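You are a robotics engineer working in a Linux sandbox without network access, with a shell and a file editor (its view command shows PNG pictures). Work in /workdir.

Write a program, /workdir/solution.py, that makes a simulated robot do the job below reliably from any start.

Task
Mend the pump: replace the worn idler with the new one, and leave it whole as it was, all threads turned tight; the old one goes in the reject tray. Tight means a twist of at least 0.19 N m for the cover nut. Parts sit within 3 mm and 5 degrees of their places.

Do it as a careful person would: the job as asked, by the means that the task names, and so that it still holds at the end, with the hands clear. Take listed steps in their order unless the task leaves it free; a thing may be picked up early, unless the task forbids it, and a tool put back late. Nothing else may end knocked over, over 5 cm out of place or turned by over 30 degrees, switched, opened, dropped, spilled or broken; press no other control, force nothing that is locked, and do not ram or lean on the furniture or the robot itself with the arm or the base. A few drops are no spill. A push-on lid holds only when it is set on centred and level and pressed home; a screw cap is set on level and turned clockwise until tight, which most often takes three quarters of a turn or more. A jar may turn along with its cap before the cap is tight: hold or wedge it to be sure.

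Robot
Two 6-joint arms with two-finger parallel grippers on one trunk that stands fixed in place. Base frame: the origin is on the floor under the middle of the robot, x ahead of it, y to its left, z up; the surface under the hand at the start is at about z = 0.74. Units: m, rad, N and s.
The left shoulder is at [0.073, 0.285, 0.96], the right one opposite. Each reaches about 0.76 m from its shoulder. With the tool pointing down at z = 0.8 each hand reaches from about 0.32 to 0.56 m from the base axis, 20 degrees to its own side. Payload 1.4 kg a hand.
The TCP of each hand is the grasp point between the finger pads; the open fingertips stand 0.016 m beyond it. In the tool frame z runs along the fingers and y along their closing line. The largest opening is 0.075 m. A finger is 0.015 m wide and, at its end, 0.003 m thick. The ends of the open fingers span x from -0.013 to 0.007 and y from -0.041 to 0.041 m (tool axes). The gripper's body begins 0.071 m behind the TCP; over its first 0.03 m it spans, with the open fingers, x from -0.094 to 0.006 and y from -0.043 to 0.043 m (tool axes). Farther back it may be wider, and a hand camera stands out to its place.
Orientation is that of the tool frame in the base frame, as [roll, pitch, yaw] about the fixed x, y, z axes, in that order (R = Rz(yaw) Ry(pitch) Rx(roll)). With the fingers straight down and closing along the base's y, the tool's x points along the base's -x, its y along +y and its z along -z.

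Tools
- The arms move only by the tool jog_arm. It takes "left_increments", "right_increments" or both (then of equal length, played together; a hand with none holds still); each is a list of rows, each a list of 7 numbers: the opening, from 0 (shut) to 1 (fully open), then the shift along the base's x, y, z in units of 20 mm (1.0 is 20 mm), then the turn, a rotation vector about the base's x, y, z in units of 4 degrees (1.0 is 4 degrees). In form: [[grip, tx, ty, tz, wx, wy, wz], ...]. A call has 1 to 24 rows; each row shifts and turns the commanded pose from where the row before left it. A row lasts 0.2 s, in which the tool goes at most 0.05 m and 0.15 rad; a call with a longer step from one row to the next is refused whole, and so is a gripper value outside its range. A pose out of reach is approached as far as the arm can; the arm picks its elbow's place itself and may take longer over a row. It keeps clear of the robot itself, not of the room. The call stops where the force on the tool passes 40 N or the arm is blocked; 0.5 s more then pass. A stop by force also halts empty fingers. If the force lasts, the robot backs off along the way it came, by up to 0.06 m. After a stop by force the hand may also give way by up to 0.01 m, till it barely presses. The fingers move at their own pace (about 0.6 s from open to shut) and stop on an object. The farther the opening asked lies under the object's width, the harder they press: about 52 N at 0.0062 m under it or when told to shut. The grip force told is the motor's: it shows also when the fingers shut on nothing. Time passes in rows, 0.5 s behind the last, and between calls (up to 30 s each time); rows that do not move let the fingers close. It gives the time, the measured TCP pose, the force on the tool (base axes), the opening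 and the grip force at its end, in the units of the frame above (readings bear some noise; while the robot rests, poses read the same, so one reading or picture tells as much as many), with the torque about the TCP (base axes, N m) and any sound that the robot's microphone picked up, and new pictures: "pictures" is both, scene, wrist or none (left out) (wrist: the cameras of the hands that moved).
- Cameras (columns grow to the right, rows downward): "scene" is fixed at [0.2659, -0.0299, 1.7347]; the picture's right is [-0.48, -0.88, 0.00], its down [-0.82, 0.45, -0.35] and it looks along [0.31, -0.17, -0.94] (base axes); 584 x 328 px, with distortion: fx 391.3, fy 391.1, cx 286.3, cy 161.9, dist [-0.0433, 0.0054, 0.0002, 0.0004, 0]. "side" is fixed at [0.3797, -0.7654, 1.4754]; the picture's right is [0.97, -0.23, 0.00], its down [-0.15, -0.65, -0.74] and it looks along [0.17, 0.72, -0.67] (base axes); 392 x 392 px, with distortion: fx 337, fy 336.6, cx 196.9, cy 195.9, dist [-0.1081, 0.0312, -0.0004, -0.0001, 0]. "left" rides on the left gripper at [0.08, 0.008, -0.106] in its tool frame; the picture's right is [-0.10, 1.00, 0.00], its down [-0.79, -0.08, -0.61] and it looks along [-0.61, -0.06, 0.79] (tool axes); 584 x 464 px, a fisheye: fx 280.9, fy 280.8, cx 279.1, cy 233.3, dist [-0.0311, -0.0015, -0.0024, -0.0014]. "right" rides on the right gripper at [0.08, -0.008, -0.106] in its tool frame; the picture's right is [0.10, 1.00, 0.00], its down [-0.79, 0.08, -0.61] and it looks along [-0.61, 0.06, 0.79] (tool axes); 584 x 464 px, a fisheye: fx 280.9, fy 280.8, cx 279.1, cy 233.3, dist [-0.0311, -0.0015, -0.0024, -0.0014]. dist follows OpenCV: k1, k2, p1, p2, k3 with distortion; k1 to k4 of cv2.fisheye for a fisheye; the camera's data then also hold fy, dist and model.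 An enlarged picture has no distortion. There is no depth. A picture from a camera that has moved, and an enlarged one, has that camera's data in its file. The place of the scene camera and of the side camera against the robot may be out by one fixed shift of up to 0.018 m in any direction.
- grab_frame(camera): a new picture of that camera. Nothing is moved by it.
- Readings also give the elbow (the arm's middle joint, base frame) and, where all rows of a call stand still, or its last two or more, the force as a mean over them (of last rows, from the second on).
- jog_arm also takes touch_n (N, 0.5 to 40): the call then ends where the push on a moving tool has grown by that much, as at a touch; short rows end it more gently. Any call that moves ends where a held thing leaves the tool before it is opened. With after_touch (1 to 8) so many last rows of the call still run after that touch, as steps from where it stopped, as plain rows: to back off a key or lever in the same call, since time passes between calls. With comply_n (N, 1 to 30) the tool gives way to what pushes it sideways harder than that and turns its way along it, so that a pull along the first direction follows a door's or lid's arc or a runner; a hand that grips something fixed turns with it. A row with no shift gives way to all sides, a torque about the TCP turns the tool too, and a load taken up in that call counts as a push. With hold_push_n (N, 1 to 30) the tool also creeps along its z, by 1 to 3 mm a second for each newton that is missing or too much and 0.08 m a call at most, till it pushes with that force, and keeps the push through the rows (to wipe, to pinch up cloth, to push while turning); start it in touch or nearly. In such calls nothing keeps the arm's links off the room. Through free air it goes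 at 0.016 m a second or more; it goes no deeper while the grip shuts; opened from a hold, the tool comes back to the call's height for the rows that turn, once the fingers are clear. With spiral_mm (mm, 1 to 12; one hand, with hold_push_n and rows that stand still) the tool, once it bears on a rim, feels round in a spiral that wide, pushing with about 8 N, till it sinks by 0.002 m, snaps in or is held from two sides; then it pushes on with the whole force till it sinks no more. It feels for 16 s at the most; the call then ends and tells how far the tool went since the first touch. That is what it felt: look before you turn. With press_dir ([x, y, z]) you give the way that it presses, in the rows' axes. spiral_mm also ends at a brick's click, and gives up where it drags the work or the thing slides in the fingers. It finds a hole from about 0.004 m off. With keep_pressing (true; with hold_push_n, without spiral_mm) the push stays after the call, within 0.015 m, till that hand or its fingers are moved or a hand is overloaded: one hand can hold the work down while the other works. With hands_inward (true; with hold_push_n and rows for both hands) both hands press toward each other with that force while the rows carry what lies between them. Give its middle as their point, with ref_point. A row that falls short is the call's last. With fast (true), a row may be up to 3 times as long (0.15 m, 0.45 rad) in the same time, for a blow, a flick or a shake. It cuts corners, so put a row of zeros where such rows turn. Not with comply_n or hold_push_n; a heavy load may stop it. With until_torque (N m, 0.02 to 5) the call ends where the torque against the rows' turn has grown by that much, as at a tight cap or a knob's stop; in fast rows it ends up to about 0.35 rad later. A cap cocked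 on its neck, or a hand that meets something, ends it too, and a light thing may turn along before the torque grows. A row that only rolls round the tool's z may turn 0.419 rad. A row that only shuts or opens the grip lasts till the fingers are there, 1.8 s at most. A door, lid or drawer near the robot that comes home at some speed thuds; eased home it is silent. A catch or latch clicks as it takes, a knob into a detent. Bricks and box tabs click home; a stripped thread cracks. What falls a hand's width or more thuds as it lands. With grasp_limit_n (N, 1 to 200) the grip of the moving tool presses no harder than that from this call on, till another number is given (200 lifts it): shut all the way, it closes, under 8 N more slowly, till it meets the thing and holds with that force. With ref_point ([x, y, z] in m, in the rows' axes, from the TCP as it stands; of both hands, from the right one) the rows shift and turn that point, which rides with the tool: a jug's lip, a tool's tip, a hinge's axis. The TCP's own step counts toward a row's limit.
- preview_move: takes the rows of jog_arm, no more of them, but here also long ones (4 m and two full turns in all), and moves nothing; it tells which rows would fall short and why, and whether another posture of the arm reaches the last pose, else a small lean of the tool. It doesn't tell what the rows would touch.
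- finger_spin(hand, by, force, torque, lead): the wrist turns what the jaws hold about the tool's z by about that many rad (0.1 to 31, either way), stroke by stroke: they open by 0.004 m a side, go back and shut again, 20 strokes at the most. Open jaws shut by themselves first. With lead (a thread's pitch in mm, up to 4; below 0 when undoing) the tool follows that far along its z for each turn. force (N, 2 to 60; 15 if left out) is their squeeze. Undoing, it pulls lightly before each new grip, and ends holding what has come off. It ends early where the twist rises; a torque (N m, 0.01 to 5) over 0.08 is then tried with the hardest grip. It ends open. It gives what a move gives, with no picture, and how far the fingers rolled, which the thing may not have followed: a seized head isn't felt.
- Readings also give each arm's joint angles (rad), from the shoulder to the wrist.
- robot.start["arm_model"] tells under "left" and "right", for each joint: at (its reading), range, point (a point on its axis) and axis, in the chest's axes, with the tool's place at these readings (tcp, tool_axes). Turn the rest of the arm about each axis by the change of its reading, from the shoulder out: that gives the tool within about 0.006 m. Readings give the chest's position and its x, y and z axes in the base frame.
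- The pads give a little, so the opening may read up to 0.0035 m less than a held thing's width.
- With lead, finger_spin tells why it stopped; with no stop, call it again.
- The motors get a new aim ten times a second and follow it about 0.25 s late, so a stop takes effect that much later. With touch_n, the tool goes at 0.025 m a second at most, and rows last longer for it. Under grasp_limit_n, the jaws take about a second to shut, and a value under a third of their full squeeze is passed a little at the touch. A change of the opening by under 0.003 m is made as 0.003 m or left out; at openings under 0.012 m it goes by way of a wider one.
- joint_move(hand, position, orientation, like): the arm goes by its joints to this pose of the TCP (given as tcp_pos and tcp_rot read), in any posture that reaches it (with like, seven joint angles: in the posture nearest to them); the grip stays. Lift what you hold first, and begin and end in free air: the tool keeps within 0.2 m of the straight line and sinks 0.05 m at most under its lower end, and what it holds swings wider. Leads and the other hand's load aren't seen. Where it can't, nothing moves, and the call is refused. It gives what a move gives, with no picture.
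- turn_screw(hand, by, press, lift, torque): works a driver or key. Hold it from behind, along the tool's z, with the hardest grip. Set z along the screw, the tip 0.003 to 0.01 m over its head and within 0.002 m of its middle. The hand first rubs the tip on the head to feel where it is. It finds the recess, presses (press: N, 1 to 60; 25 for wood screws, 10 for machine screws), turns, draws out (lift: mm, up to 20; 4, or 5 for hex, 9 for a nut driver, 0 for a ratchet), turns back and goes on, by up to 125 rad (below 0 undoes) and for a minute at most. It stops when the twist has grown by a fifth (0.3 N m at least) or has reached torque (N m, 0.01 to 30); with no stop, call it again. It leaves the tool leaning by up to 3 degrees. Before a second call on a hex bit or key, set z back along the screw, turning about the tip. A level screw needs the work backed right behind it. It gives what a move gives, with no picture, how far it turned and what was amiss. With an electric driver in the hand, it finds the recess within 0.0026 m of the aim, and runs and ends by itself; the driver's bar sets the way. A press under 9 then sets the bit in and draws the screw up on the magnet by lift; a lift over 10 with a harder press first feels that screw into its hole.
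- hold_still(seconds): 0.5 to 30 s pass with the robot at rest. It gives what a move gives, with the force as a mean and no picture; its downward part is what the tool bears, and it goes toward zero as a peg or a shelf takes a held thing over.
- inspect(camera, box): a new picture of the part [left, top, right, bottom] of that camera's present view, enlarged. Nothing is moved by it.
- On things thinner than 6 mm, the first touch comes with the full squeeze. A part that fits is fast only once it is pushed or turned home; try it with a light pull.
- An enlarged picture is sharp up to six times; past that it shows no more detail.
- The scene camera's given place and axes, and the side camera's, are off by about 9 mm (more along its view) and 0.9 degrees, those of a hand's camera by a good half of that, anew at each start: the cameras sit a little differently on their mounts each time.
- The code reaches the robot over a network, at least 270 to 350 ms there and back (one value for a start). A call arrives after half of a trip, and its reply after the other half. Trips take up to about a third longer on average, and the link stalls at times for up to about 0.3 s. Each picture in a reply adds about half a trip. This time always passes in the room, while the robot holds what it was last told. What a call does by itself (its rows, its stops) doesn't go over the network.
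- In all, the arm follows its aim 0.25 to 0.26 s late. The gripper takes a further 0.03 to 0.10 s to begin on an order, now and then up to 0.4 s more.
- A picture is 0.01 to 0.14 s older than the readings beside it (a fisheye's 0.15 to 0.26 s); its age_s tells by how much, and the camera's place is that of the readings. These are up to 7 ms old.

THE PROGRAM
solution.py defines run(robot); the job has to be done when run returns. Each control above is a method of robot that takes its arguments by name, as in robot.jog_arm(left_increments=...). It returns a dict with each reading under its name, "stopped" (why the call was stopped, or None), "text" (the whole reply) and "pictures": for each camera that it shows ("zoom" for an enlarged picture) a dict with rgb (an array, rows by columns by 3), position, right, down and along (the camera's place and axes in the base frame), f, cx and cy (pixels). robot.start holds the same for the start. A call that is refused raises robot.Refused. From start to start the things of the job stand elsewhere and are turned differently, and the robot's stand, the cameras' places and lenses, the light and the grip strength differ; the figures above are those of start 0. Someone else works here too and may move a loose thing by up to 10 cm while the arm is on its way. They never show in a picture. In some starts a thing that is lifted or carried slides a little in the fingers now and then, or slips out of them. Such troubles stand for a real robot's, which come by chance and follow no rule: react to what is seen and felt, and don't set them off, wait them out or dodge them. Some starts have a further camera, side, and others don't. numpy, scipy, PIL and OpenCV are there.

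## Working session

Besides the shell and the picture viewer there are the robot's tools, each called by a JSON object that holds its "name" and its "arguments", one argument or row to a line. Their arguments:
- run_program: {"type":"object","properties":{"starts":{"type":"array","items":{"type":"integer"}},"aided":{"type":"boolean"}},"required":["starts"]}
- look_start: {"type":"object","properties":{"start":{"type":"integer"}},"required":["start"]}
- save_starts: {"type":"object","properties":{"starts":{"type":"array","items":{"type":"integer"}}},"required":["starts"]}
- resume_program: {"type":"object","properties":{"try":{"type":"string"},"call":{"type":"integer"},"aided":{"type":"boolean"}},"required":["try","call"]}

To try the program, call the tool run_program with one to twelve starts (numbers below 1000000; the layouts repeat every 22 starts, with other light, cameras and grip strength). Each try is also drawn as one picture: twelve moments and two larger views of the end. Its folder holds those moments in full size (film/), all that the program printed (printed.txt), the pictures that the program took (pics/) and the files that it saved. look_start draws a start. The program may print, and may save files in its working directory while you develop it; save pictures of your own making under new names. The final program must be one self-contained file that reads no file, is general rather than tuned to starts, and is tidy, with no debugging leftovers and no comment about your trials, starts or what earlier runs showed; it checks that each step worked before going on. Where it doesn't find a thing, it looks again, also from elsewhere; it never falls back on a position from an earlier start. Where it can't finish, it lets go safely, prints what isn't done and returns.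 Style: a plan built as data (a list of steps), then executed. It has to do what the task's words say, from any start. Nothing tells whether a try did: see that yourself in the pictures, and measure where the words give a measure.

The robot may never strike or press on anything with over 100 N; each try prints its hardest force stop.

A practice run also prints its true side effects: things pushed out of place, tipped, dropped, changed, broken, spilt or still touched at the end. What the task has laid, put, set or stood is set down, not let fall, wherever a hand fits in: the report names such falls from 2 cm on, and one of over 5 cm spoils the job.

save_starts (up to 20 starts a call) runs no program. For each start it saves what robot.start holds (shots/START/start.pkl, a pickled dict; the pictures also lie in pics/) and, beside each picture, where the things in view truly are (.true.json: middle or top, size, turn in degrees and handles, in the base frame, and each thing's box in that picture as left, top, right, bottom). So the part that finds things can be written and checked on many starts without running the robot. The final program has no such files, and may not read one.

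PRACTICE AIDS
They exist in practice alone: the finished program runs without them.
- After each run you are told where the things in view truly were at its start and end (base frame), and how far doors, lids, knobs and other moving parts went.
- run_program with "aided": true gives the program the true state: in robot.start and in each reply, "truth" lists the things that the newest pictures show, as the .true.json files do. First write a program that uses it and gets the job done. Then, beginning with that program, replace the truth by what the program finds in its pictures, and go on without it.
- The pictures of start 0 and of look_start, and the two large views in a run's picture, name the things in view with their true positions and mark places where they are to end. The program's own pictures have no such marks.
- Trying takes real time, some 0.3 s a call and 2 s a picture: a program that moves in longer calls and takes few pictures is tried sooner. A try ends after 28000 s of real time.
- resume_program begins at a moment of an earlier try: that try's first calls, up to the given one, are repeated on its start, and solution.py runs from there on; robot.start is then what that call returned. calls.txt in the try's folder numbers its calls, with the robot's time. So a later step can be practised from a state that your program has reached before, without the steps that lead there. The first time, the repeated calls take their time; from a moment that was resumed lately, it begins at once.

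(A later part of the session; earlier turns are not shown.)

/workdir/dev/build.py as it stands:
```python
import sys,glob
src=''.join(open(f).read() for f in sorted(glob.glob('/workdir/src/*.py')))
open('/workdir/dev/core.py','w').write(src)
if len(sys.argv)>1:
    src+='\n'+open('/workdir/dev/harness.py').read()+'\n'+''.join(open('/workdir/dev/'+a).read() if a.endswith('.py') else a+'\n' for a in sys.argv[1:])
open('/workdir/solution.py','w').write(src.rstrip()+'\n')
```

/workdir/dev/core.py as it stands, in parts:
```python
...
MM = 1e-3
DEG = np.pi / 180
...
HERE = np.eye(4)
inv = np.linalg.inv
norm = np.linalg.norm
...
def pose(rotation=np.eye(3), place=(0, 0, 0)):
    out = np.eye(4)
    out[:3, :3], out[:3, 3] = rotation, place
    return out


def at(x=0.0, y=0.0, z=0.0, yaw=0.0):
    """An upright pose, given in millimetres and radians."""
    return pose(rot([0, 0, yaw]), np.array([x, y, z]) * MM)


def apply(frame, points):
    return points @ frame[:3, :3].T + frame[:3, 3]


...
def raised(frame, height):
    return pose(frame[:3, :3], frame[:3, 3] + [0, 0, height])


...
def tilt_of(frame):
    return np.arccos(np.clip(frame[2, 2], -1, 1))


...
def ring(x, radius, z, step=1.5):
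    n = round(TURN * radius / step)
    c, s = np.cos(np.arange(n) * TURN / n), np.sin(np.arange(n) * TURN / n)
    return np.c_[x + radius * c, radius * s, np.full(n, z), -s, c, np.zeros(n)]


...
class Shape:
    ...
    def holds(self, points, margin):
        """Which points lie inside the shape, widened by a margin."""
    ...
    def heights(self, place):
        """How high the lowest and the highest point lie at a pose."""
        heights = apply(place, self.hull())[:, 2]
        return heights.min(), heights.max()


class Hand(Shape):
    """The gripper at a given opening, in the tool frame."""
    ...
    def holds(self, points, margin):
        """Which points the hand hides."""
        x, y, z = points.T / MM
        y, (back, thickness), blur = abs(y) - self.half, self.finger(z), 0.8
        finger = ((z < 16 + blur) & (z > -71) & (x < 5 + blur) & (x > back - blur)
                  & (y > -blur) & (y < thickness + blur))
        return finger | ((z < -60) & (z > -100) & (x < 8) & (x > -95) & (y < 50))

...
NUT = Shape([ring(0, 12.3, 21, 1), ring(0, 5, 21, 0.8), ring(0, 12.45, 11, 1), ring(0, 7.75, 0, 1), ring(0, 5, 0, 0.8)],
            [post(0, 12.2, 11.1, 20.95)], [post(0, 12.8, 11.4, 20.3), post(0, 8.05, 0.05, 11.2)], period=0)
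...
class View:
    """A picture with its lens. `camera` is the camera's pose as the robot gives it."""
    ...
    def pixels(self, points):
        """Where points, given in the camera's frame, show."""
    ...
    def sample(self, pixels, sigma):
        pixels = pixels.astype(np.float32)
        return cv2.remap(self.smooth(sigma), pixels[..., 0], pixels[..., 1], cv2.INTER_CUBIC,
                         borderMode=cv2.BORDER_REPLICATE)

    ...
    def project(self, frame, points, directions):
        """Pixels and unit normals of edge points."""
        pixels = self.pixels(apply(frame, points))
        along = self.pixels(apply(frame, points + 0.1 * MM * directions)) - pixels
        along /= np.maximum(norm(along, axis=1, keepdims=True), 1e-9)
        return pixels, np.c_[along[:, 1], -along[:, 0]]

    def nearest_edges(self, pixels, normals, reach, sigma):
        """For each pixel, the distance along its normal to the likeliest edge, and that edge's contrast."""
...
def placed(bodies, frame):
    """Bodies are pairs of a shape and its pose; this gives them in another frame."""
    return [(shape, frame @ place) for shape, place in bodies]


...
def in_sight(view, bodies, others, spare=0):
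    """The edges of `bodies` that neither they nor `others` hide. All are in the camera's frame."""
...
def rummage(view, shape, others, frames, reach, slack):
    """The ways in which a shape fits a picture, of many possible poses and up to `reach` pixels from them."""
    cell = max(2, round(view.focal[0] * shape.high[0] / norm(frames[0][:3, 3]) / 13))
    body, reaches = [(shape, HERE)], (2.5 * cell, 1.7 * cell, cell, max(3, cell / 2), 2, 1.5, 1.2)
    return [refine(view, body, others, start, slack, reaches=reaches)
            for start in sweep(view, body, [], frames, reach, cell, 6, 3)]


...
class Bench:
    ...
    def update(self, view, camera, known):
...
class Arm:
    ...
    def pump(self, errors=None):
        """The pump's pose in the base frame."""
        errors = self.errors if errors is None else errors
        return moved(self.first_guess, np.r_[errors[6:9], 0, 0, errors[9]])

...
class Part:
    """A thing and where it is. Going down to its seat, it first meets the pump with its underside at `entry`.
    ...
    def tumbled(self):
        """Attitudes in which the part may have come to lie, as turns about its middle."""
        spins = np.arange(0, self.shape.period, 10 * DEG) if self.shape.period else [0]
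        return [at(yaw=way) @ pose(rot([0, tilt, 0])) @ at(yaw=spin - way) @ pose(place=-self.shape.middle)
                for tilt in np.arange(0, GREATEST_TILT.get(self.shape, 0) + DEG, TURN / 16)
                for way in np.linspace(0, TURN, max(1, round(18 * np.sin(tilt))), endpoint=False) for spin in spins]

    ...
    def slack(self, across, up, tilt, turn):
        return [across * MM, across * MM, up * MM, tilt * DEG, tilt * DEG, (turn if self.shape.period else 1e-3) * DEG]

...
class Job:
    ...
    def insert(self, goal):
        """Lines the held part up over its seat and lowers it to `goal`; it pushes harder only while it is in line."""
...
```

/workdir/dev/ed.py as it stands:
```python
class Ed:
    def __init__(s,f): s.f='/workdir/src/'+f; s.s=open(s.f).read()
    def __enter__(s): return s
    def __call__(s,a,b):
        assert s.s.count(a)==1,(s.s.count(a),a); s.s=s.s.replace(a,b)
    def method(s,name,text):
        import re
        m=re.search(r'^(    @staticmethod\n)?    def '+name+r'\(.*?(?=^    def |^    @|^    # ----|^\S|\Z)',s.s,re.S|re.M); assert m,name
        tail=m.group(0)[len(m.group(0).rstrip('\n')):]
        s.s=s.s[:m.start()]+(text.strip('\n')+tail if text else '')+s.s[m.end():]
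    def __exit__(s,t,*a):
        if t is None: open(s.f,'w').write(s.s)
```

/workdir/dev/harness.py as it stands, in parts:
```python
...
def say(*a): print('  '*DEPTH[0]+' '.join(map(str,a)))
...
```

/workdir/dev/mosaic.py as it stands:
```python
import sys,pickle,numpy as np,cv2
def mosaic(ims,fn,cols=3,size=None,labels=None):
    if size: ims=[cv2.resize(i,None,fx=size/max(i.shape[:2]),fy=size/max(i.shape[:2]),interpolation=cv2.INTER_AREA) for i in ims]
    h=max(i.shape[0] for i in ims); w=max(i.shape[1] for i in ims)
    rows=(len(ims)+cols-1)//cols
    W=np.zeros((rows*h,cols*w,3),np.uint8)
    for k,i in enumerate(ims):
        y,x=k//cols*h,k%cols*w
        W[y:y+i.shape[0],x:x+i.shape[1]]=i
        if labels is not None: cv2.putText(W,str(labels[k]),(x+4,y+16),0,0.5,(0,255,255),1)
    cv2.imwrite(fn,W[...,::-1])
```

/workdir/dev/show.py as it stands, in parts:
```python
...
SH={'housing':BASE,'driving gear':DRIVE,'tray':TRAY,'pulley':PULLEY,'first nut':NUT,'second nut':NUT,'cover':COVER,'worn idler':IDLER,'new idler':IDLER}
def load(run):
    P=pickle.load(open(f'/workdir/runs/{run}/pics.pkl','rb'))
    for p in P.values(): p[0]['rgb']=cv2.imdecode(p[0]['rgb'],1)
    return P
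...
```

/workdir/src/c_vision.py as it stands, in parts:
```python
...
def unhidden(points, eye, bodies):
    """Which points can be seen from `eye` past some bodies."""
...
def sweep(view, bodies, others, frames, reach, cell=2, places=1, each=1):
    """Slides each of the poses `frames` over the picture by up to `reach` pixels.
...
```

{"name": "resume_program", "arguments": {
  "try": "runs/017_start11",
  "call": 505,
  "aided": true
}}

```text
start 11: the program ran to its end; ended at 1053 s after 92 calls; force stops 0; side effects: none; picture: runs/021_start11/film.png
truly, at the start (base frame, m): idler middle [0.47, -0.4, 0.76], turned 87.0 degrees; pump cover middle [0.47, -0.2, 0.792], turned -90.0 degrees; pump pulley middle [0.47, -0.182, 0.83], turned -90.0 degrees; cover nut middle [0.47, -0.142, 0.806], turned -90.0 degrees; cover nut middle [0.47, -0.258, 0.806], turned -90.0 degrees; worn idler middle [0.471, -0.219, 0.784], turned 75.0 degrees; pump scrap top [0.495, 0.07, 0.744], turned -87.0 degrees; reject tray middle [0.495, 0.07, 0.754], turned -87.0 degrees; safety goggles middle [0.625, -0.46, 0.777], turned -102.0 degrees
truly, at the end (base frame, m): driving gear middle [0.47, -0.182, 0.801], turned -90.0 degrees; idler middle [0.47, -0.218, 0.784], turned 14.0 degrees; pump cover middle [0.47, -0.2, 0.792], turned -90.0 degrees; pump pulley middle [0.325, -0.192, 0.748], turned -90.0 degrees; cover nut middle [0.464, -0.009, 0.752], turned 61.0 degrees; cover nut middle [0.47, -0.258, 0.812], turned -72.0 degrees; worn idler middle [0.491, 0.05, 0.764], turned 30.0 degrees; pump scrap top [0.495, 0.07, 0.744], turned -87.0 degrees; reject tray middle [0.495, 0.07, 0.754], turned -87.0 degrees; rubber mallet middle [0.655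, 0.13, 0.769], turned -86.0 degrees
ASTRAY second nut state 505
TRUTH [('cover nut', [0.464, -0.009, 0.752], 68), ('cover nut', [0.47, -0.258, 0.812], 0)]
try: _find(job,part,*a); say('FOUND',job.robot.n,fmt(part.place),'base',apply(job.arm.in_base(part.place),part.shape.middle)*1000)
raise Hopeless(f"the {part.name} is nowhere to be seen")
<run_path>.Hopeless: the second nut is nowhere to be seen
```

```bash
cd /workdir && ls runs | tail -6 && ls -la runs/021_start11 && python3 - <<'E'
import sys; sys.path.insert(0,'/workdir/dev')
from show import *
for r in ('019_start1','020_start3','021_start11'):
    P=load(r); t=[i for i,(p,s) in P.items() if s and 'middle' in s]; print(r,len(t),np.percentile([P[i][0]['f'] for i in t],[0,25,50,75,100]))
E
```

```text
017_start5
017_start7
018_start12
019_start1
020_start3
021_start11
total 10996
drwxr-xr-x  4 agent agent    4096 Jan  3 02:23 .
drwxr-xr-x 41 agent agent    4096 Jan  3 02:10 ..
-rw-r--r--  1 agent agent   11875 Jan  1  1970 calls.txt
drwxr-xr-x  2 agent agent    4096 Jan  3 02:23 film
-rw-r--r--  1 agent agent 1414793 Jan  1  1970 film.png
-rw-r--r--  1 agent agent  186547 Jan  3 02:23 log.pkl
-rw-r--r--  1 agent agent    2319 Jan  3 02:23 log.txt
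drwxr-xr-x  2 agent agent    4096 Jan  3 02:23 pics
-rw-r--r--  1 agent agent 8648118 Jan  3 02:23 pics.pkl
-rw-r--r--  1 agent agent     365 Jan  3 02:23 printed.txt
-rw-r--r--  1 agent agent   88156 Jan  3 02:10 solution.py
-rw-r--r--  1 agent agent  873409 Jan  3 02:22 state_505.pkl
019_start1 60 [249.8   308.15  524.65  778.625 933.7  ]
020_start3 63 [ 261.9   406.1   660.7   844.95 1152.6 ]
021_start11 65 [ 258.7  393.3  587.2  820.8 1083.4]
```

```bash
cd /workdir/dev && python3 build.py && cat > h1.py <<'E'
"""collect rummage candidates on tiles"""
import sys,time,re; sys.path.insert(0,'/workdir/dev')
from show import *
cv2.setNumThreads(1)
np.set_printoptions(precision=2,suppress=True,linewidth=200)
TR={'018_start12':('first nut',[0.388,-0.297,0.752],68,[.52,-.2]),'019_start1':('second nut',[0.428,-0.031,0.762],180,[.47,-.1]),'020_start3':('second nut',[0.535,-0.207,0.807],68,[.52,-.25]),'021_start11':('second nut',[0.464,-0.009,0.752],68,[.47,-.2])}
def tiles(run):
    P=load(run); name,tr,tilt,pump=TR[run]; tr=np.array([-(tr[1]-pump[1]),tr[0]-pump[0],tr[2]-.74])
    if run.startswith('018'):
        for n,m in re.findall(r'any_way_up #(\d+) \[(.*?)\]',open(f'/workdir/runs/{run}/log.txt').read()):
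            m=np.array(m.split(),float)*MM; P[int(n)][1].update(middle=m,reach=.08,rises=np.array([0,28,56,84] if norm(m)<.17 else [0])*MM)
    for i,(p,s) in P.items():
        if s and 'middle' in s:
            C=s['tool']@s['mount']; B=[(SH[n],pl) for n,(pl,_) in s['parts'].items() if pl is not None]
            yield i,View(p),s,C,B,placed(B,inv(C))+[(Hand(s['width']),inv(s['mount']))],tr,tilt
if __name__=='__main__':
  for run in sys.argv[1:]:
    out={}; part=Part('n',NUT); t0=time.time()
    for i,v,s,C,B,others,tr,tilt in tiles(run):
        middle=s['middle']; sight=C[:3,3]-middle
        frames=[inv(C)@pose(place=middle+sight*r/sight[2])@a for r in s['rises'] for a in part.tumbled()]
        out[i]=[(m.frame,m.support,m.count) for m in rummage(v,NUT,others,frames,s['reach']*v.focal[0]/norm(sight),part.slack(15,15,15,15))]
    print(run,len(out),time.time()-t0); pickle.dump(out,open(f'cand_{run}.pkl','wb'))
E
(python3 h1.py 018_start12 019_start1 & python3 h1.py 020_start3 021_start11; wait)
```

```text
018_start12 55 108.49920964241028
019_start1 60 107.6592116355896
020_start3 63 115.75734257698059
021_start11 65 116.09838032722473
```

```bash
cd /workdir/dev && cat > h2.py <<'E'
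from h1 import *
def feats(v,F,others,C,B,shape=NUT):
    pts,d=in_sight(v,[(shape,F)],others)
    if len(pts)<20: return None
    px,n=v.project(HERE,pts,d)
    off,con=v.nearest_edges(px,n,1.2,1.0); q=px+n*off[:,None]; t=np.c_[-n[:,1],n[:,0]]
    along=norm(v.sample((q+t*.5)[None],1.0)[0]-v.sample((q-t*.5)[None],1.0)[0],axis=1)
    scale=v.focal[0]*MM/norm(F[:3,3])
    ok=(abs(off)<min(1,0.3*scale))&(con>3)&(along<0.5*con)
    bins=(np.arctan2(n[:,1],n[:,0])%np.pi/np.pi*6).astype(int)%6
    bal=np.array([ok[bins==k].sum()/((bins==k).sum()+3) for k in range(6)])
    W=C@F; bottom=shape.heights(W)[0]
    hull=apply(W,shape.hull())
    def hit(dz,m): return np.mean(np.any([sh.holds(apply(inv(pl),hull+[0,0,dz]),m) for sh,pl in B],0)|(hull[:,2]+dz<0))
    inner=apply(F,np.vstack([ring(0,9,16,2),ring(0,4,6,2)])[:,:3]*MM); c=np.clip(v.pixels(inner),0,v.size-1).astype(int); col=v.rgb[c[:,1],c[:,0]].astype(float)
    return dict(ok=ok.mean(),n=ok.sum(),bal=bal.mean(),balmin=bal.min(),scale=scale,bottom=bottom*1e3,deep=hit(.006,-.003),rest=hit(-.008,.002),br=np.median(col[:,2]/(col[:,0]+1)))
if __name__=='__main__':
  rows=[]
  for run in TR:
    cand=pickle.load(open(f'cand_{run}.pkl','rb'))
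    for i,v,s,C,B,others,tr,tilt in tiles(run):
        seen=[]
        for F,sup,cnt in cand[i]:
            if sup<.5 or cnt<30: continue
            W=C@F; c=apply(W,NUT.middle)
            f=feats(v,F,others,C,B)
            if not f: continue
            known=min([norm(apply(pl,sh.middle)-c) for sh,pl in B if sh is NUT]+[1])
            f.update(run=run,i=i,F=F,sup=sup,cnt=cnt,c=c*1e3,tilt=tilt_of(W)/DEG,err=norm(c-tr)*1e3,true=norm(c-tr)<.014 and abs(tilt_of(W)/DEG-tilt)<10,known=known)
            rows.append(f)
        pix=v.pixels(apply(inv(C),tr)); vis=len(in_sight(v,[(NUT,inv(C)@pose(place=tr)@at(z=-10))],others)[0])
        if ((pix>20)&(pix<v.size-20)).all() and norm(tr-s['middle'])<.12: print(run,i,'visible',vis,'scale %.1f'%(v.focal[0]*MM/norm(tr-C[:3,3])),'dist %.0f'%(norm((tr-s['middle'])[:2])*1e3),[(round(r['sup'],2),round(r['ok'],2),round(r['bal'],2),round(r['err'])) for r in rows if r['run']==run and r['i']==i and r['true']][:1])
  pickle.dump(rows,open('rows.pkl','wb'))
E
python3 h2.py; cat > h3.py <<'E'
import pickle,numpy as np
np.set_printoptions(precision=0,suppress=True,linewidth=200)
R=pickle.load(open('rows.pkl','rb'))
def pr(r): print(r['run'],r['i'],r['c'],'tilt%.0f err%.0f'%(r['tilt'],r['err']),' '.join(f'{k}={r[k]:.2f}' for k in 'sup ok bal balmin scale bottom deep rest br'.split()),r['n'])
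def uniq(rs):
    seen=set()
    for r in rs:
        k=(r['run'],r['i'],*np.round(r['c']/25))
        if k not in seen: seen.add(k); yield r
print('TRUE'); [pr(r) for r in uniq(sorted([r for r in R if r['true']],key=lambda r:-r['bal']))]
print('FALSE'); [pr(r) for r in list(uniq(sorted([r for r in R if not r['true'] and r['known']>.015],key=lambda r:-r['bal'])))[:30]]
E
python3 h3.py
```

```text
018_start12 131 visible 116 scale 2.3 dist 19 [(np.float64(0.89), np.float64(0.7), np.float64(0.61), 1)]
018_start12 132 visible 116 scale 1.8 dist 106 []
018_start12 152 visible 175 scale 0.9 dist 19 []
018_start12 153 visible 175 scale 0.8 dist 106 []
018_start12 154 visible 175 scale 2.0 dist 109 []
018_start12 168 visible 182 scale 2.3 dist 19 [(np.float64(0.81), np.float64(0.64), np.float64(0.55), 2)]
018_start12 186 visible 145 scale 1.7 dist 19 [(np.float64(0.81), np.float64(0.57), np.float64(0.48), 1)]
018_start12 187 visible 145 scale 1.4 dist 106 []
018_start12 188 visible 145 scale 2.0 dist 109 []
019_start1 300 visible 175 scale 2.0 dist 59 [(np.float64(0.89), np.float64(0.75), np.float64(0.71), 1)]
019_start1 304 visible 175 scale 2.4 dist 63 [(np.float64(0.88), np.float64(0.77), np.float64(0.73), 1)]
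019_start1 321 visible 124 scale 2.5 dist 59 [(np.float64(0.89), np.float64(0.8), np.float64(0.72), 2)]
019_start1 325 visible 124 scale 1.9 dist 63 []
019_start1 341 visible 116 scale 1.5 dist 59 [(np.float64(0.99), np.float64(0.85), np.float64(0.77), 2)]
019_start1 343 visible 116 scale 1.6 dist 63 []
019_start1 366 visible 110 scale 1.9 dist 59 []
019_start1 370 visible 109 scale 2.3 dist 63 []
020_start3 594 visible 182 scale 2.8 dist 21 []
020_start3 613 visible 169 scale 2.7 dist 21 [(np.float64(0.85), np.float64(0.67), np.float64(0.6), 1)]
020_start3 633 visible 116 scale 2.4 dist 21 []
020_start3 652 visible 145 scale 2.0 dist 21 []
020_start3 668 visible 188 scale 1.0 dist 21 []
021_start11 512 visible 0 scale 2.1 dist 14 []
021_start11 517 visible 0 scale 1.5 dist 115 []
021_start11 519 visible 0 scale 2.1 dist 107 []
021_start11 533 visible 150 scale 2.3 dist 14 []
021_start11 540 visible 150 scale 2.7 dist 107 []
021_start11 587 visible 45 scale 2.1 dist 14 []
021_start11 592 visible 45 scale 1.7 dist 115 []
021_start11 593 visible 45 scale 2.4 dist 107 []
TRUE
019_start1 341 [-70. -42.  21.] tilt179 err2 sup=0.99 ok=0.85 bal=0.77 balmin=0.73 scale=1.56 bottom=10.00 deep=0.00 rest=0.47 br=0.40 141
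019_start1 304 [-70. -42.  22.] tilt179 err1 sup=0.88 ok=0.77 bal=0.73 balmin=0.44 scale=2.45 bottom=11.43 deep=0.00 rest=0.32 br=0.24 156
019_start1 321 [-70. -42.  21.] tilt180 err2 sup=0.89 ok=0.80 bal=0.72 balmin=0.62 scale=2.52 bottom=10.58 deep=0.00 rest=0.34 br=0.56 115
019_start1 300 [-70. -41.  22.] tilt179 err1 sup=0.89 ok=0.75 bal=0.71 balmin=0.46 scale=2.01 bottom=10.94 deep=0.00 rest=0.37 br=0.26 149
018_start12 131 [  97. -132.   12.] tilt69 err1 sup=0.89 ok=0.70 bal=0.61 balmin=0.43 scale=2.28 bottom=0.75 deep=0.00 rest=0.35 br=0.16 137
020_start3 613 [-43.  15.  68.] tilt69 err1 sup=0.85 ok=0.67 bal=0.60 balmin=0.52 scale=2.67 bottom=56.20 deep=0.00 rest=0.32 br=0.15 120
018_start12 168 [  95. -131.   13.] tilt68 err2 sup=0.78 ok=0.64 bal=0.55 balmin=0.27 scale=2.31 bottom=1.94 deep=0.00 rest=0.26 br=0.16 127
018_start12 186 [  96. -132.   13.] tilt69 err1 sup=0.82 ok=0.58 bal=0.48 balmin=0.26 scale=1.63 bottom=1.21 deep=0.00 rest=0.31 br=0.13 109
018_start12 186 [  97. -132.   12.] tilt69 err1 sup=0.81 ok=0.57 bal=0.48 balmin=0.30 scale=1.63 bottom=0.91 deep=0.00 rest=0.35 br=0.13 108
FALSE
019_start1 343 [-69. -41.  14.] tilt4 err8 sup=1.00 ok=0.91 bal=0.78 balmin=0.67 scale=1.47 bottom=2.97 deep=0.10 rest=0.56 br=0.52 106
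019_start1 341 [-69. -41.  15.] tilt8 err7 sup=1.00 ok=0.90 bal=0.77 balmin=0.67 scale=1.41 bottom=3.49 deep=0.09 rest=0.56 br=0.52 104
020_start3 616 [18. -0. 49.] tilt3 err65 sup=0.94 ok=0.85 bal=0.71 balmin=0.64 scale=1.72 bottom=37.90 deep=0.00 rest=1.00 br=0.32 70
021_start11 534 [18. -1. 49.] tilt4 err212 sup=0.95 ok=0.84 bal=0.69 balmin=0.53 scale=1.65 bottom=38.05 deep=0.09 rest=1.00 br=0.29 69
019_start1 343 [-17.   3.  50.] tilt18 err74 sup=1.00 ok=0.86 bal=0.65 balmin=0.43 scale=1.64 bottom=37.77 deep=0.26 rest=0.91 br=0.40 55
018_start12 156 [17. -1. 54.] tilt167 err159 sup=0.76 ok=0.65 bal=0.56 balmin=0.46 scale=2.39 bottom=41.45 deep=0.44 rest=1.00 br=0.29 80
019_start1 329 [17. -1. 56.] tilt168 err101 sup=0.73 ok=0.64 bal=0.55 balmin=0.43 scale=1.90 bottom=42.97 deep=0.38 rest=1.00 br=0.28 88
018_start12 197 [18. -1. 60.] tilt163 err160 sup=0.62 ok=0.57 bal=0.53 balmin=0.28 scale=3.48 bottom=46.03 deep=0.15 rest=0.94 br=0.33 101
021_start11 512 [-83. -27. -21.] tilt172 err115 sup=0.92 ok=0.86 bal=0.49 balmin=0.00 scale=2.31 bottom=-33.26 deep=1.00 rest=1.00 br=0.78 31
019_start1 324 [ 34. -57. 128.] tilt10 err149 sup=0.62 ok=0.57 bal=0.49 balmin=0.30 scale=2.69 bottom=116.69 deep=0.00 rest=0.00 br=0.85 76
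021_start11 576 [ 61.  62. -29.] tilt171 err264 sup=0.85 ok=0.73 bal=0.48 balmin=0.25 scale=2.42 bottom=-40.86 deep=1.00 rest=1.00 br=0.67 30
019_start1 325 [-19.  -1.  57.] tilt147 err73 sup=0.73 ok=0.60 bal=0.48 balmin=0.15 scale=2.49 bottom=41.85 deep=0.25 rest=0.94 br=0.37 51
021_start11 554 [-43. -81. 145.] tilt40 err213 sup=0.66 ok=0.57 bal=0.47 balmin=0.21 scale=1.69 bottom=132.38 deep=0.00 rest=0.00 br=0.89 66
018_start12 191 [18. -1. 55.] tilt15 err158 sup=0.61 ok=0.48 bal=0.43 balmin=0.23 scale=2.72 bottom=42.38 deep=0.12 rest=0.94 br=0.31 61
021_start11 536 [ 28. -60. 151.] tilt73 err265 sup=0.57 ok=0.48 bal=0.42 balmin=0.28 scale=1.56 bottom=139.10 deep=0.00 rest=0.00 br=0.86 84
021_start11 515 [   2. -149.  153.] tilt21 err279 sup=0.51 ok=0.45 bal=0.40 balmin=0.17 scale=2.58 bottom=140.54 deep=0.00 rest=0.00 br=1.00 68
020_start3 613 [-34.  18.  74.] tilt17 err12 sup=0.57 ok=0.46 bal=0.40 balmin=0.32 scale=2.75 bottom=61.35 deep=0.00 rest=0.04 br=0.13 58
019_start1 308 [18.  3. 55.] tilt160 err104 sup=0.76 ok=0.48 bal=0.40 balmin=0.22 scale=1.69 bottom=40.80 deep=0.40 rest=0.99 br=0.31 59
021_start11 554 [-43. -82. 137.] tilt12 err208 sup=0.70 ok=0.45 bal=0.39 balmin=0.17 scale=1.62 bottom=125.31 deep=0.00 rest=0.00 br=0.89 64
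018_start12 198 [-53. -11.  82.] tilt24 err205 sup=0.54 ok=0.44 bal=0.39 balmin=0.21 scale=2.82 bottom=68.73 deep=0.00 rest=0.15 br=0.28 65
018_start12 157 [   9. -146.  -16.] tilt136 err94 sup=0.93 ok=0.78 bal=0.38 balmin=0.00 scale=1.90 bottom=-32.35 deep=0.96 rest=1.00 br=0.92 32
019_start1 321 [-113.  -71.  -53.] tilt162 err91 sup=0.59 ok=0.40 bal=0.38 balmin=0.14 scale=1.93 bottom=-66.43 deep=1.00 rest=1.00 br=0.19 61
020_start3 616 [58. -3. 93.] tilt36 err106 sup=0.56 ok=0.42 bal=0.36 balmin=0.14 scale=2.15 bottom=80.09 deep=0.00 rest=0.26 br=0.30 65
019_start1 374 [18.  3. 56.] tilt160 err104 sup=0.74 ok=0.43 bal=0.36 balmin=0.17 scale=1.50 bottom=41.64 deep=0.34 rest=1.00 br=0.32 55
019_start1 345 [17. -0. 60.] tilt158 err103 sup=0.61 ok=0.40 bal=0.36 balmin=0.20 scale=2.77 bottom=46.11 deep=0.13 rest=0.90 br=0.24 66
021_start11 536 [ 28. -61. 132.] tilt8 err256 sup=0.62 ok=0.42 bal=0.36 balmin=0.20 scale=1.42 bottom=120.31 deep=0.00 rest=0.00 br=0.87 66
019_start1 341 [-69. -38.  70.] tilt174 err48 sup=0.53 ok=0.35 bal=0.33 balmin=0.14 scale=1.97 bottom=58.32 deep=0.00 rest=0.00 br=0.61 58
021_start11 574 [ 71. -34.  -0.] tilt132 err264 sup=0.80 ok=0.50 bal=0.32 balmin=0.00 scale=2.29 bottom=-15.96 deep=0.53 rest=1.00 br=0.73 22
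019_start1 304 [-21.  -3.  59.] tilt31 err73 sup=0.56 ok=0.38 bal=0.32 balmin=0.20 scale=2.44 bottom=46.23 deep=0.06 rest=0.82 br=0.26 37
018_start12 133 [-13. -79.  78.] tilt113 err139 sup=0.87 ok=0.70 bal=0.32 balmin=0.00 scale=2.21 bottom=62.66 deep=0.00 rest=0.00 br=0.60 148
```

```bash
cd /workdir/dev && cat > h4.py <<'E'
from h1 import *
want={'020_start3':(594,633,652),'021_start11':(533,540,587),'019_start1':(325,366,343)}
ims=[];L=[]
for run,ids in want.items():
    cand=pickle.load(open(f'cand_{run}.pkl','rb'))
    for i,v,s,C,B,others,tr,tilt in tiles(run):
        if i in ids:
            im=v.rgb.copy()
            for k,(F,sup,cnt) in enumerate(cand[i][::3]):
                for x,y in v.pixels(in_sight(v,[(NUT,F)],[])[0]): im[int(y),int(x)]=(0,255,255)
            x,y=v.pixels(apply(inv(C),tr)); cv2.circle(im,(int(x),int(y)),55,(255,0,255),1); ims.append(im); L.append(i)
mosaic(ims,'m1.png',3,500,L)
E
python3 h4.py
```

```text
(no output)
```

View /workdir/dev/m1.png

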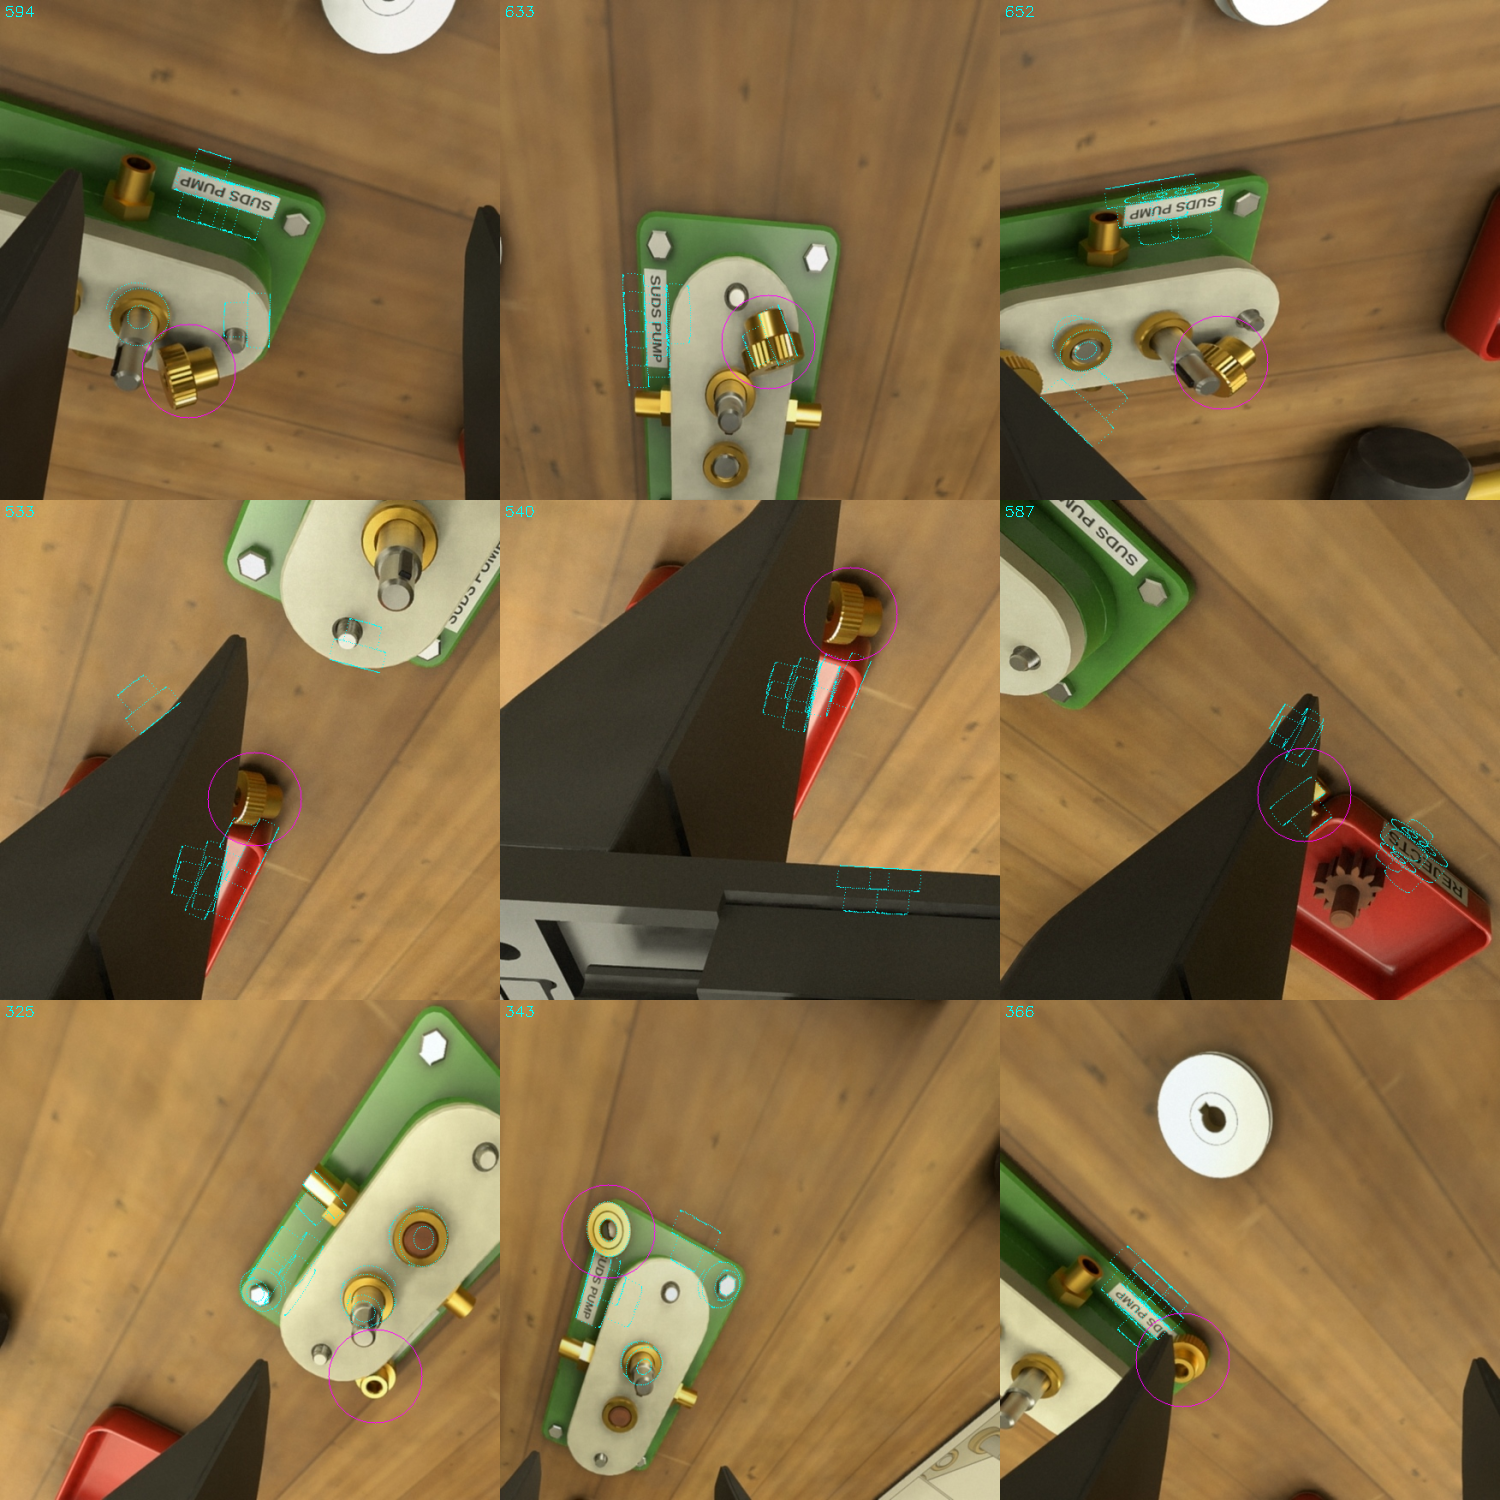

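```bash
cd /workdir/dev && cat > /tmp/edit3.py <<'E'
import sys; sys.path.insert(0,'/workdir/dev')
from ed import Ed
with Ed('c_vision.py') as e:
    e('''def stencil(cells, normals, size):
    """The edge field that points with these normals would leave in a picture of that size."""
    out = np.zeros((size[1], size[0], 2), np.float32)
    doubled = np.c_[normals[:, 0] ** 2 - normals[:, 1] ** 2, 2 * normals[:, 0] * normals[:, 1]]
    np.add.at(out, (cells[:, 1], cells[:, 0]), doubled)
    return out
''','''def doubled(normals):
    return np.c_[normals[:, 0] ** 2 - normals[:, 1] ** 2, 2 * normals[:, 0] * normals[:, 1]]


def stencil(cells, normals, size, weights=1):
    """The edge field that points with these normals would leave in a picture of that size."""
    out = np.zeros((size[1], size[0], 2), np.float32)
    np.add.at(out, (cells[:, 1], cells[:, 0]), (doubled(normals).T * weights).T)
    return out


def evened(normals):
    """Weights that add up to one and give the edges of each direction about the same say."""
    ways = (np.arctan2(normals[:, 1], normals[:, 0]) % np.pi * 6 / np.pi).astype(int) % 6
    weights = 1 / (np.bincount(ways)[ways] + len(ways) / 40)
    return weights / weights.sum()
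''')
    e('''def sweep(view, bodies, others, frames, reach, cell=2, places=1, each=1):''','''def sweep(view, bodies, others, frames, reach, cell=2, places=1, each=1, even=False):''')
    e('''            scores[index] = cv2.matchTemplate(field[low[1]:high[1] + 2 * span, low[0]:high[0] + 2 * span],
                                              stencil(cells - low, normals, high - low),
                                              cv2.TM_CCORR) / len(points) ** 0.7
''','''            weights = evened(normals) if even else len(points) ** -0.7
            scores[index] = cv2.matchTemplate(field[low[1]:high[1] + 2 * span, low[0]:high[0] + 2 * span],
                                              stencil(cells - low, normals, high - low, weights), cv2.TM_CCORR)
''')
    e('''reach, cell, 6, 3)]
''','''reach, cell, 8, 3, even=True)]


def likeness(view, shape, others, frame):
    """The share of a shape's edges that show where they should and run as they should; hidden ones count as missing."""
    points, directions = in_sight(view, [(shape, frame)], [], np.inf)
    pixels, normals = view.project(HERE, points, directions)
    offsets, across = view.nearest_edges(pixels, normals, 1.2, 1.0)
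    ends = view.sample(pixels + normals * offsets[:, None] + [[[1, -1]], [[-1, 1]]] * normals[:, ::-1] / 2, 1.0)
    found = (abs(offsets) < min(1, 0.3 * MM * view.focal[0] / frame[2, 3])) & (across > 3)
    found &= (norm(ends[0] - ends[1], axis=1) < across / 2) & unhidden(points, np.zeros(3), others)
    return evened(normals) @ found
''')
E
python3 /tmp/edit3.py; python3 build.py; cat > h5.py <<'E'
from h1 import *
def rests(shape,W,B):
    p=apply(raised(W,-10*MM),shape.hull())
    return -15*MM<shape.heights(W)[0] and (p[:,2].min()<3*MM or any(sh.holds(apply(inv(pl),p),3*MM).any() for sh,pl in B))
for run in TR:
    cand=pickle.load(open(f'cand_{run}.pkl','rb')); false=[]
    for i,v,s,C,B,others,tr,tilt in tiles(run):
        T=[]
        for F,sup,cnt in cand[i]:
            if sup<.5 or cnt<30: continue
            W=C@F; c=apply(W,NUT.middle); lk=likeness(v,NUT,others,F)
            if min([norm(apply(pl,sh.middle)-c) for sh,pl in B if sh is NUT]+[1])<.015: continue
            if norm(c-tr)<.014 and abs(tilt_of(W)/DEG-tilt)<10: T.append((round(lk,2),round(sup,2),rests(NUT,W,B)))
            else: false.append((round(lk,2),i,round(sup,2),rests(NUT,W,B),(c*1e3).round(),round(tilt_of(W)/DEG)))
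        pix=v.pixels(apply(inv(C),tr)); vis=len(in_sight(v,[(NUT,inv(C)@pose(place=tr)@at(z=-10))],others)[0])
        if ((pix>20)&(pix<v.size-20)).all() and norm(tr-s['middle'])<.09 and vis>60 or T: print(run,i,'visible',vis,'scale %.1f'%(v.focal[0]*MM/norm(tr-C[:3,3])),'dist %.0f'%(norm((tr-s['middle'])[:2])*1e3),*(max(T) if T else ['MISS']))
    for f in sorted(false,key=lambda f:-f[0])[:7]: print('   false',*f)
E
(python3 h1.py 018_start12 019_start1 & python3 h1.py 020_start3 021_start11; wait); python3 h5.py
```

```text
018_start12 55 122.7627911567688
019_start1 60 124.82130742073059
020_start3 63 131.84632062911987
021_start11 65 135.62082386016846
018_start12 131 visible 116 scale 2.3 dist 19 MISS
018_start12 152 visible 175 scale 0.9 dist 19 MISS
018_start12 168 visible 182 scale 2.3 dist 19 0.33 0.53 True
018_start12 186 visible 145 scale 1.7 dist 19 0.59 0.82 True
   false 0.5 197 0.62 True [18. -1. 60.] 163
   false 0.49 154 0.51 True [22. -1. 61.] 18
   false 0.49 156 0.76 True [17. -1. 54.] 167
   false 0.47 198 0.56 True [-53. -13.  84.] 23
   false 0.44 137 0.56 True [-49. -12.  81.] 25
   false 0.44 191 0.51 True [19. -3. 57.] 14
   false 0.44 191 0.54 True [19. -5. 59.] 13
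019_start1 300 visible 175 scale 2.0 dist 59 0.76 0.89 True
019_start1 304 visible 175 scale 2.4 dist 63 0.79 0.88 True
019_start1 321 visible 124 scale 2.5 dist 59 0.58 0.89 True
019_start1 325 visible 124 scale 1.9 dist 63 0.48 0.9 True
019_start1 341 visible 116 scale 1.5 dist 59 0.94 0.99 True
019_start1 343 visible 116 scale 1.6 dist 63 MISS
019_start1 366 visible 110 scale 1.9 dist 59 MISS
019_start1 370 visible 109 scale 2.3 dist 63 0.55 0.94 True
   false 0.97 341 1.0 True [-69. -41.  15.] 8
   false 0.96 343 1.0 True [-69. -41.  14.] 4
   false 0.94 343 1.0 True [-69. -41.  14.] 6
   false 0.94 343 0.99 True [-68. -41.  15.] 8
   false 0.92 341 0.98 True [-71. -42.  14.] 7
   false 0.92 343 1.0 True [-69. -42.  14.] 4
   false 0.87 343 1.0 True [-68. -41.  13.] 9
020_start3 594 visible 182 scale 2.8 dist 21 MISS
020_start3 613 visible 169 scale 2.7 dist 21 0.66 0.85 True
020_start3 633 visible 116 scale 2.4 dist 21 MISS
020_start3 652 visible 145 scale 2.0 dist 21 MISS
020_start3 668 visible 188 scale 1.0 dist 21 MISS
   false 0.53 613 0.55 True [18. -3. 58.] 29
   false 0.5 616 0.94 True [18. -0. 49.] 3
   false 0.47 616 0.56 True [58. -3. 93.] 36
   false 0.46 613 0.57 True [-34.  18.  74.] 17
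   false 0.46 616 0.92 True [18. -0. 49.] 1
   false 0.46 633 0.83 True [-47. -46.  16.] 81
   false 0.46 633 0.85 True [-52. -45.  20.] 79
021_start11 533 visible 150 scale 2.3 dist 14 0.47 0.94 True
021_start11 540 visible 150 scale 2.7 dist 107 0.48 0.87 True
   false 0.57 534 1.0 True [17. -1. 48.] 5
   false 0.57 554 0.66 False [-43. -81. 145.] 40
   false 0.57 554 0.64 False [-43. -81. 146.] 41
   false 0.56 534 0.99 True [17. -1. 49.] 3
   false 0.55 554 0.76 False [-43. -82. 137.] 7
   false 0.54 554 0.76 False [-43. -82. 137.] 6
   false 0.53 554 0.74 False [-43. -82. 136.] 7
```

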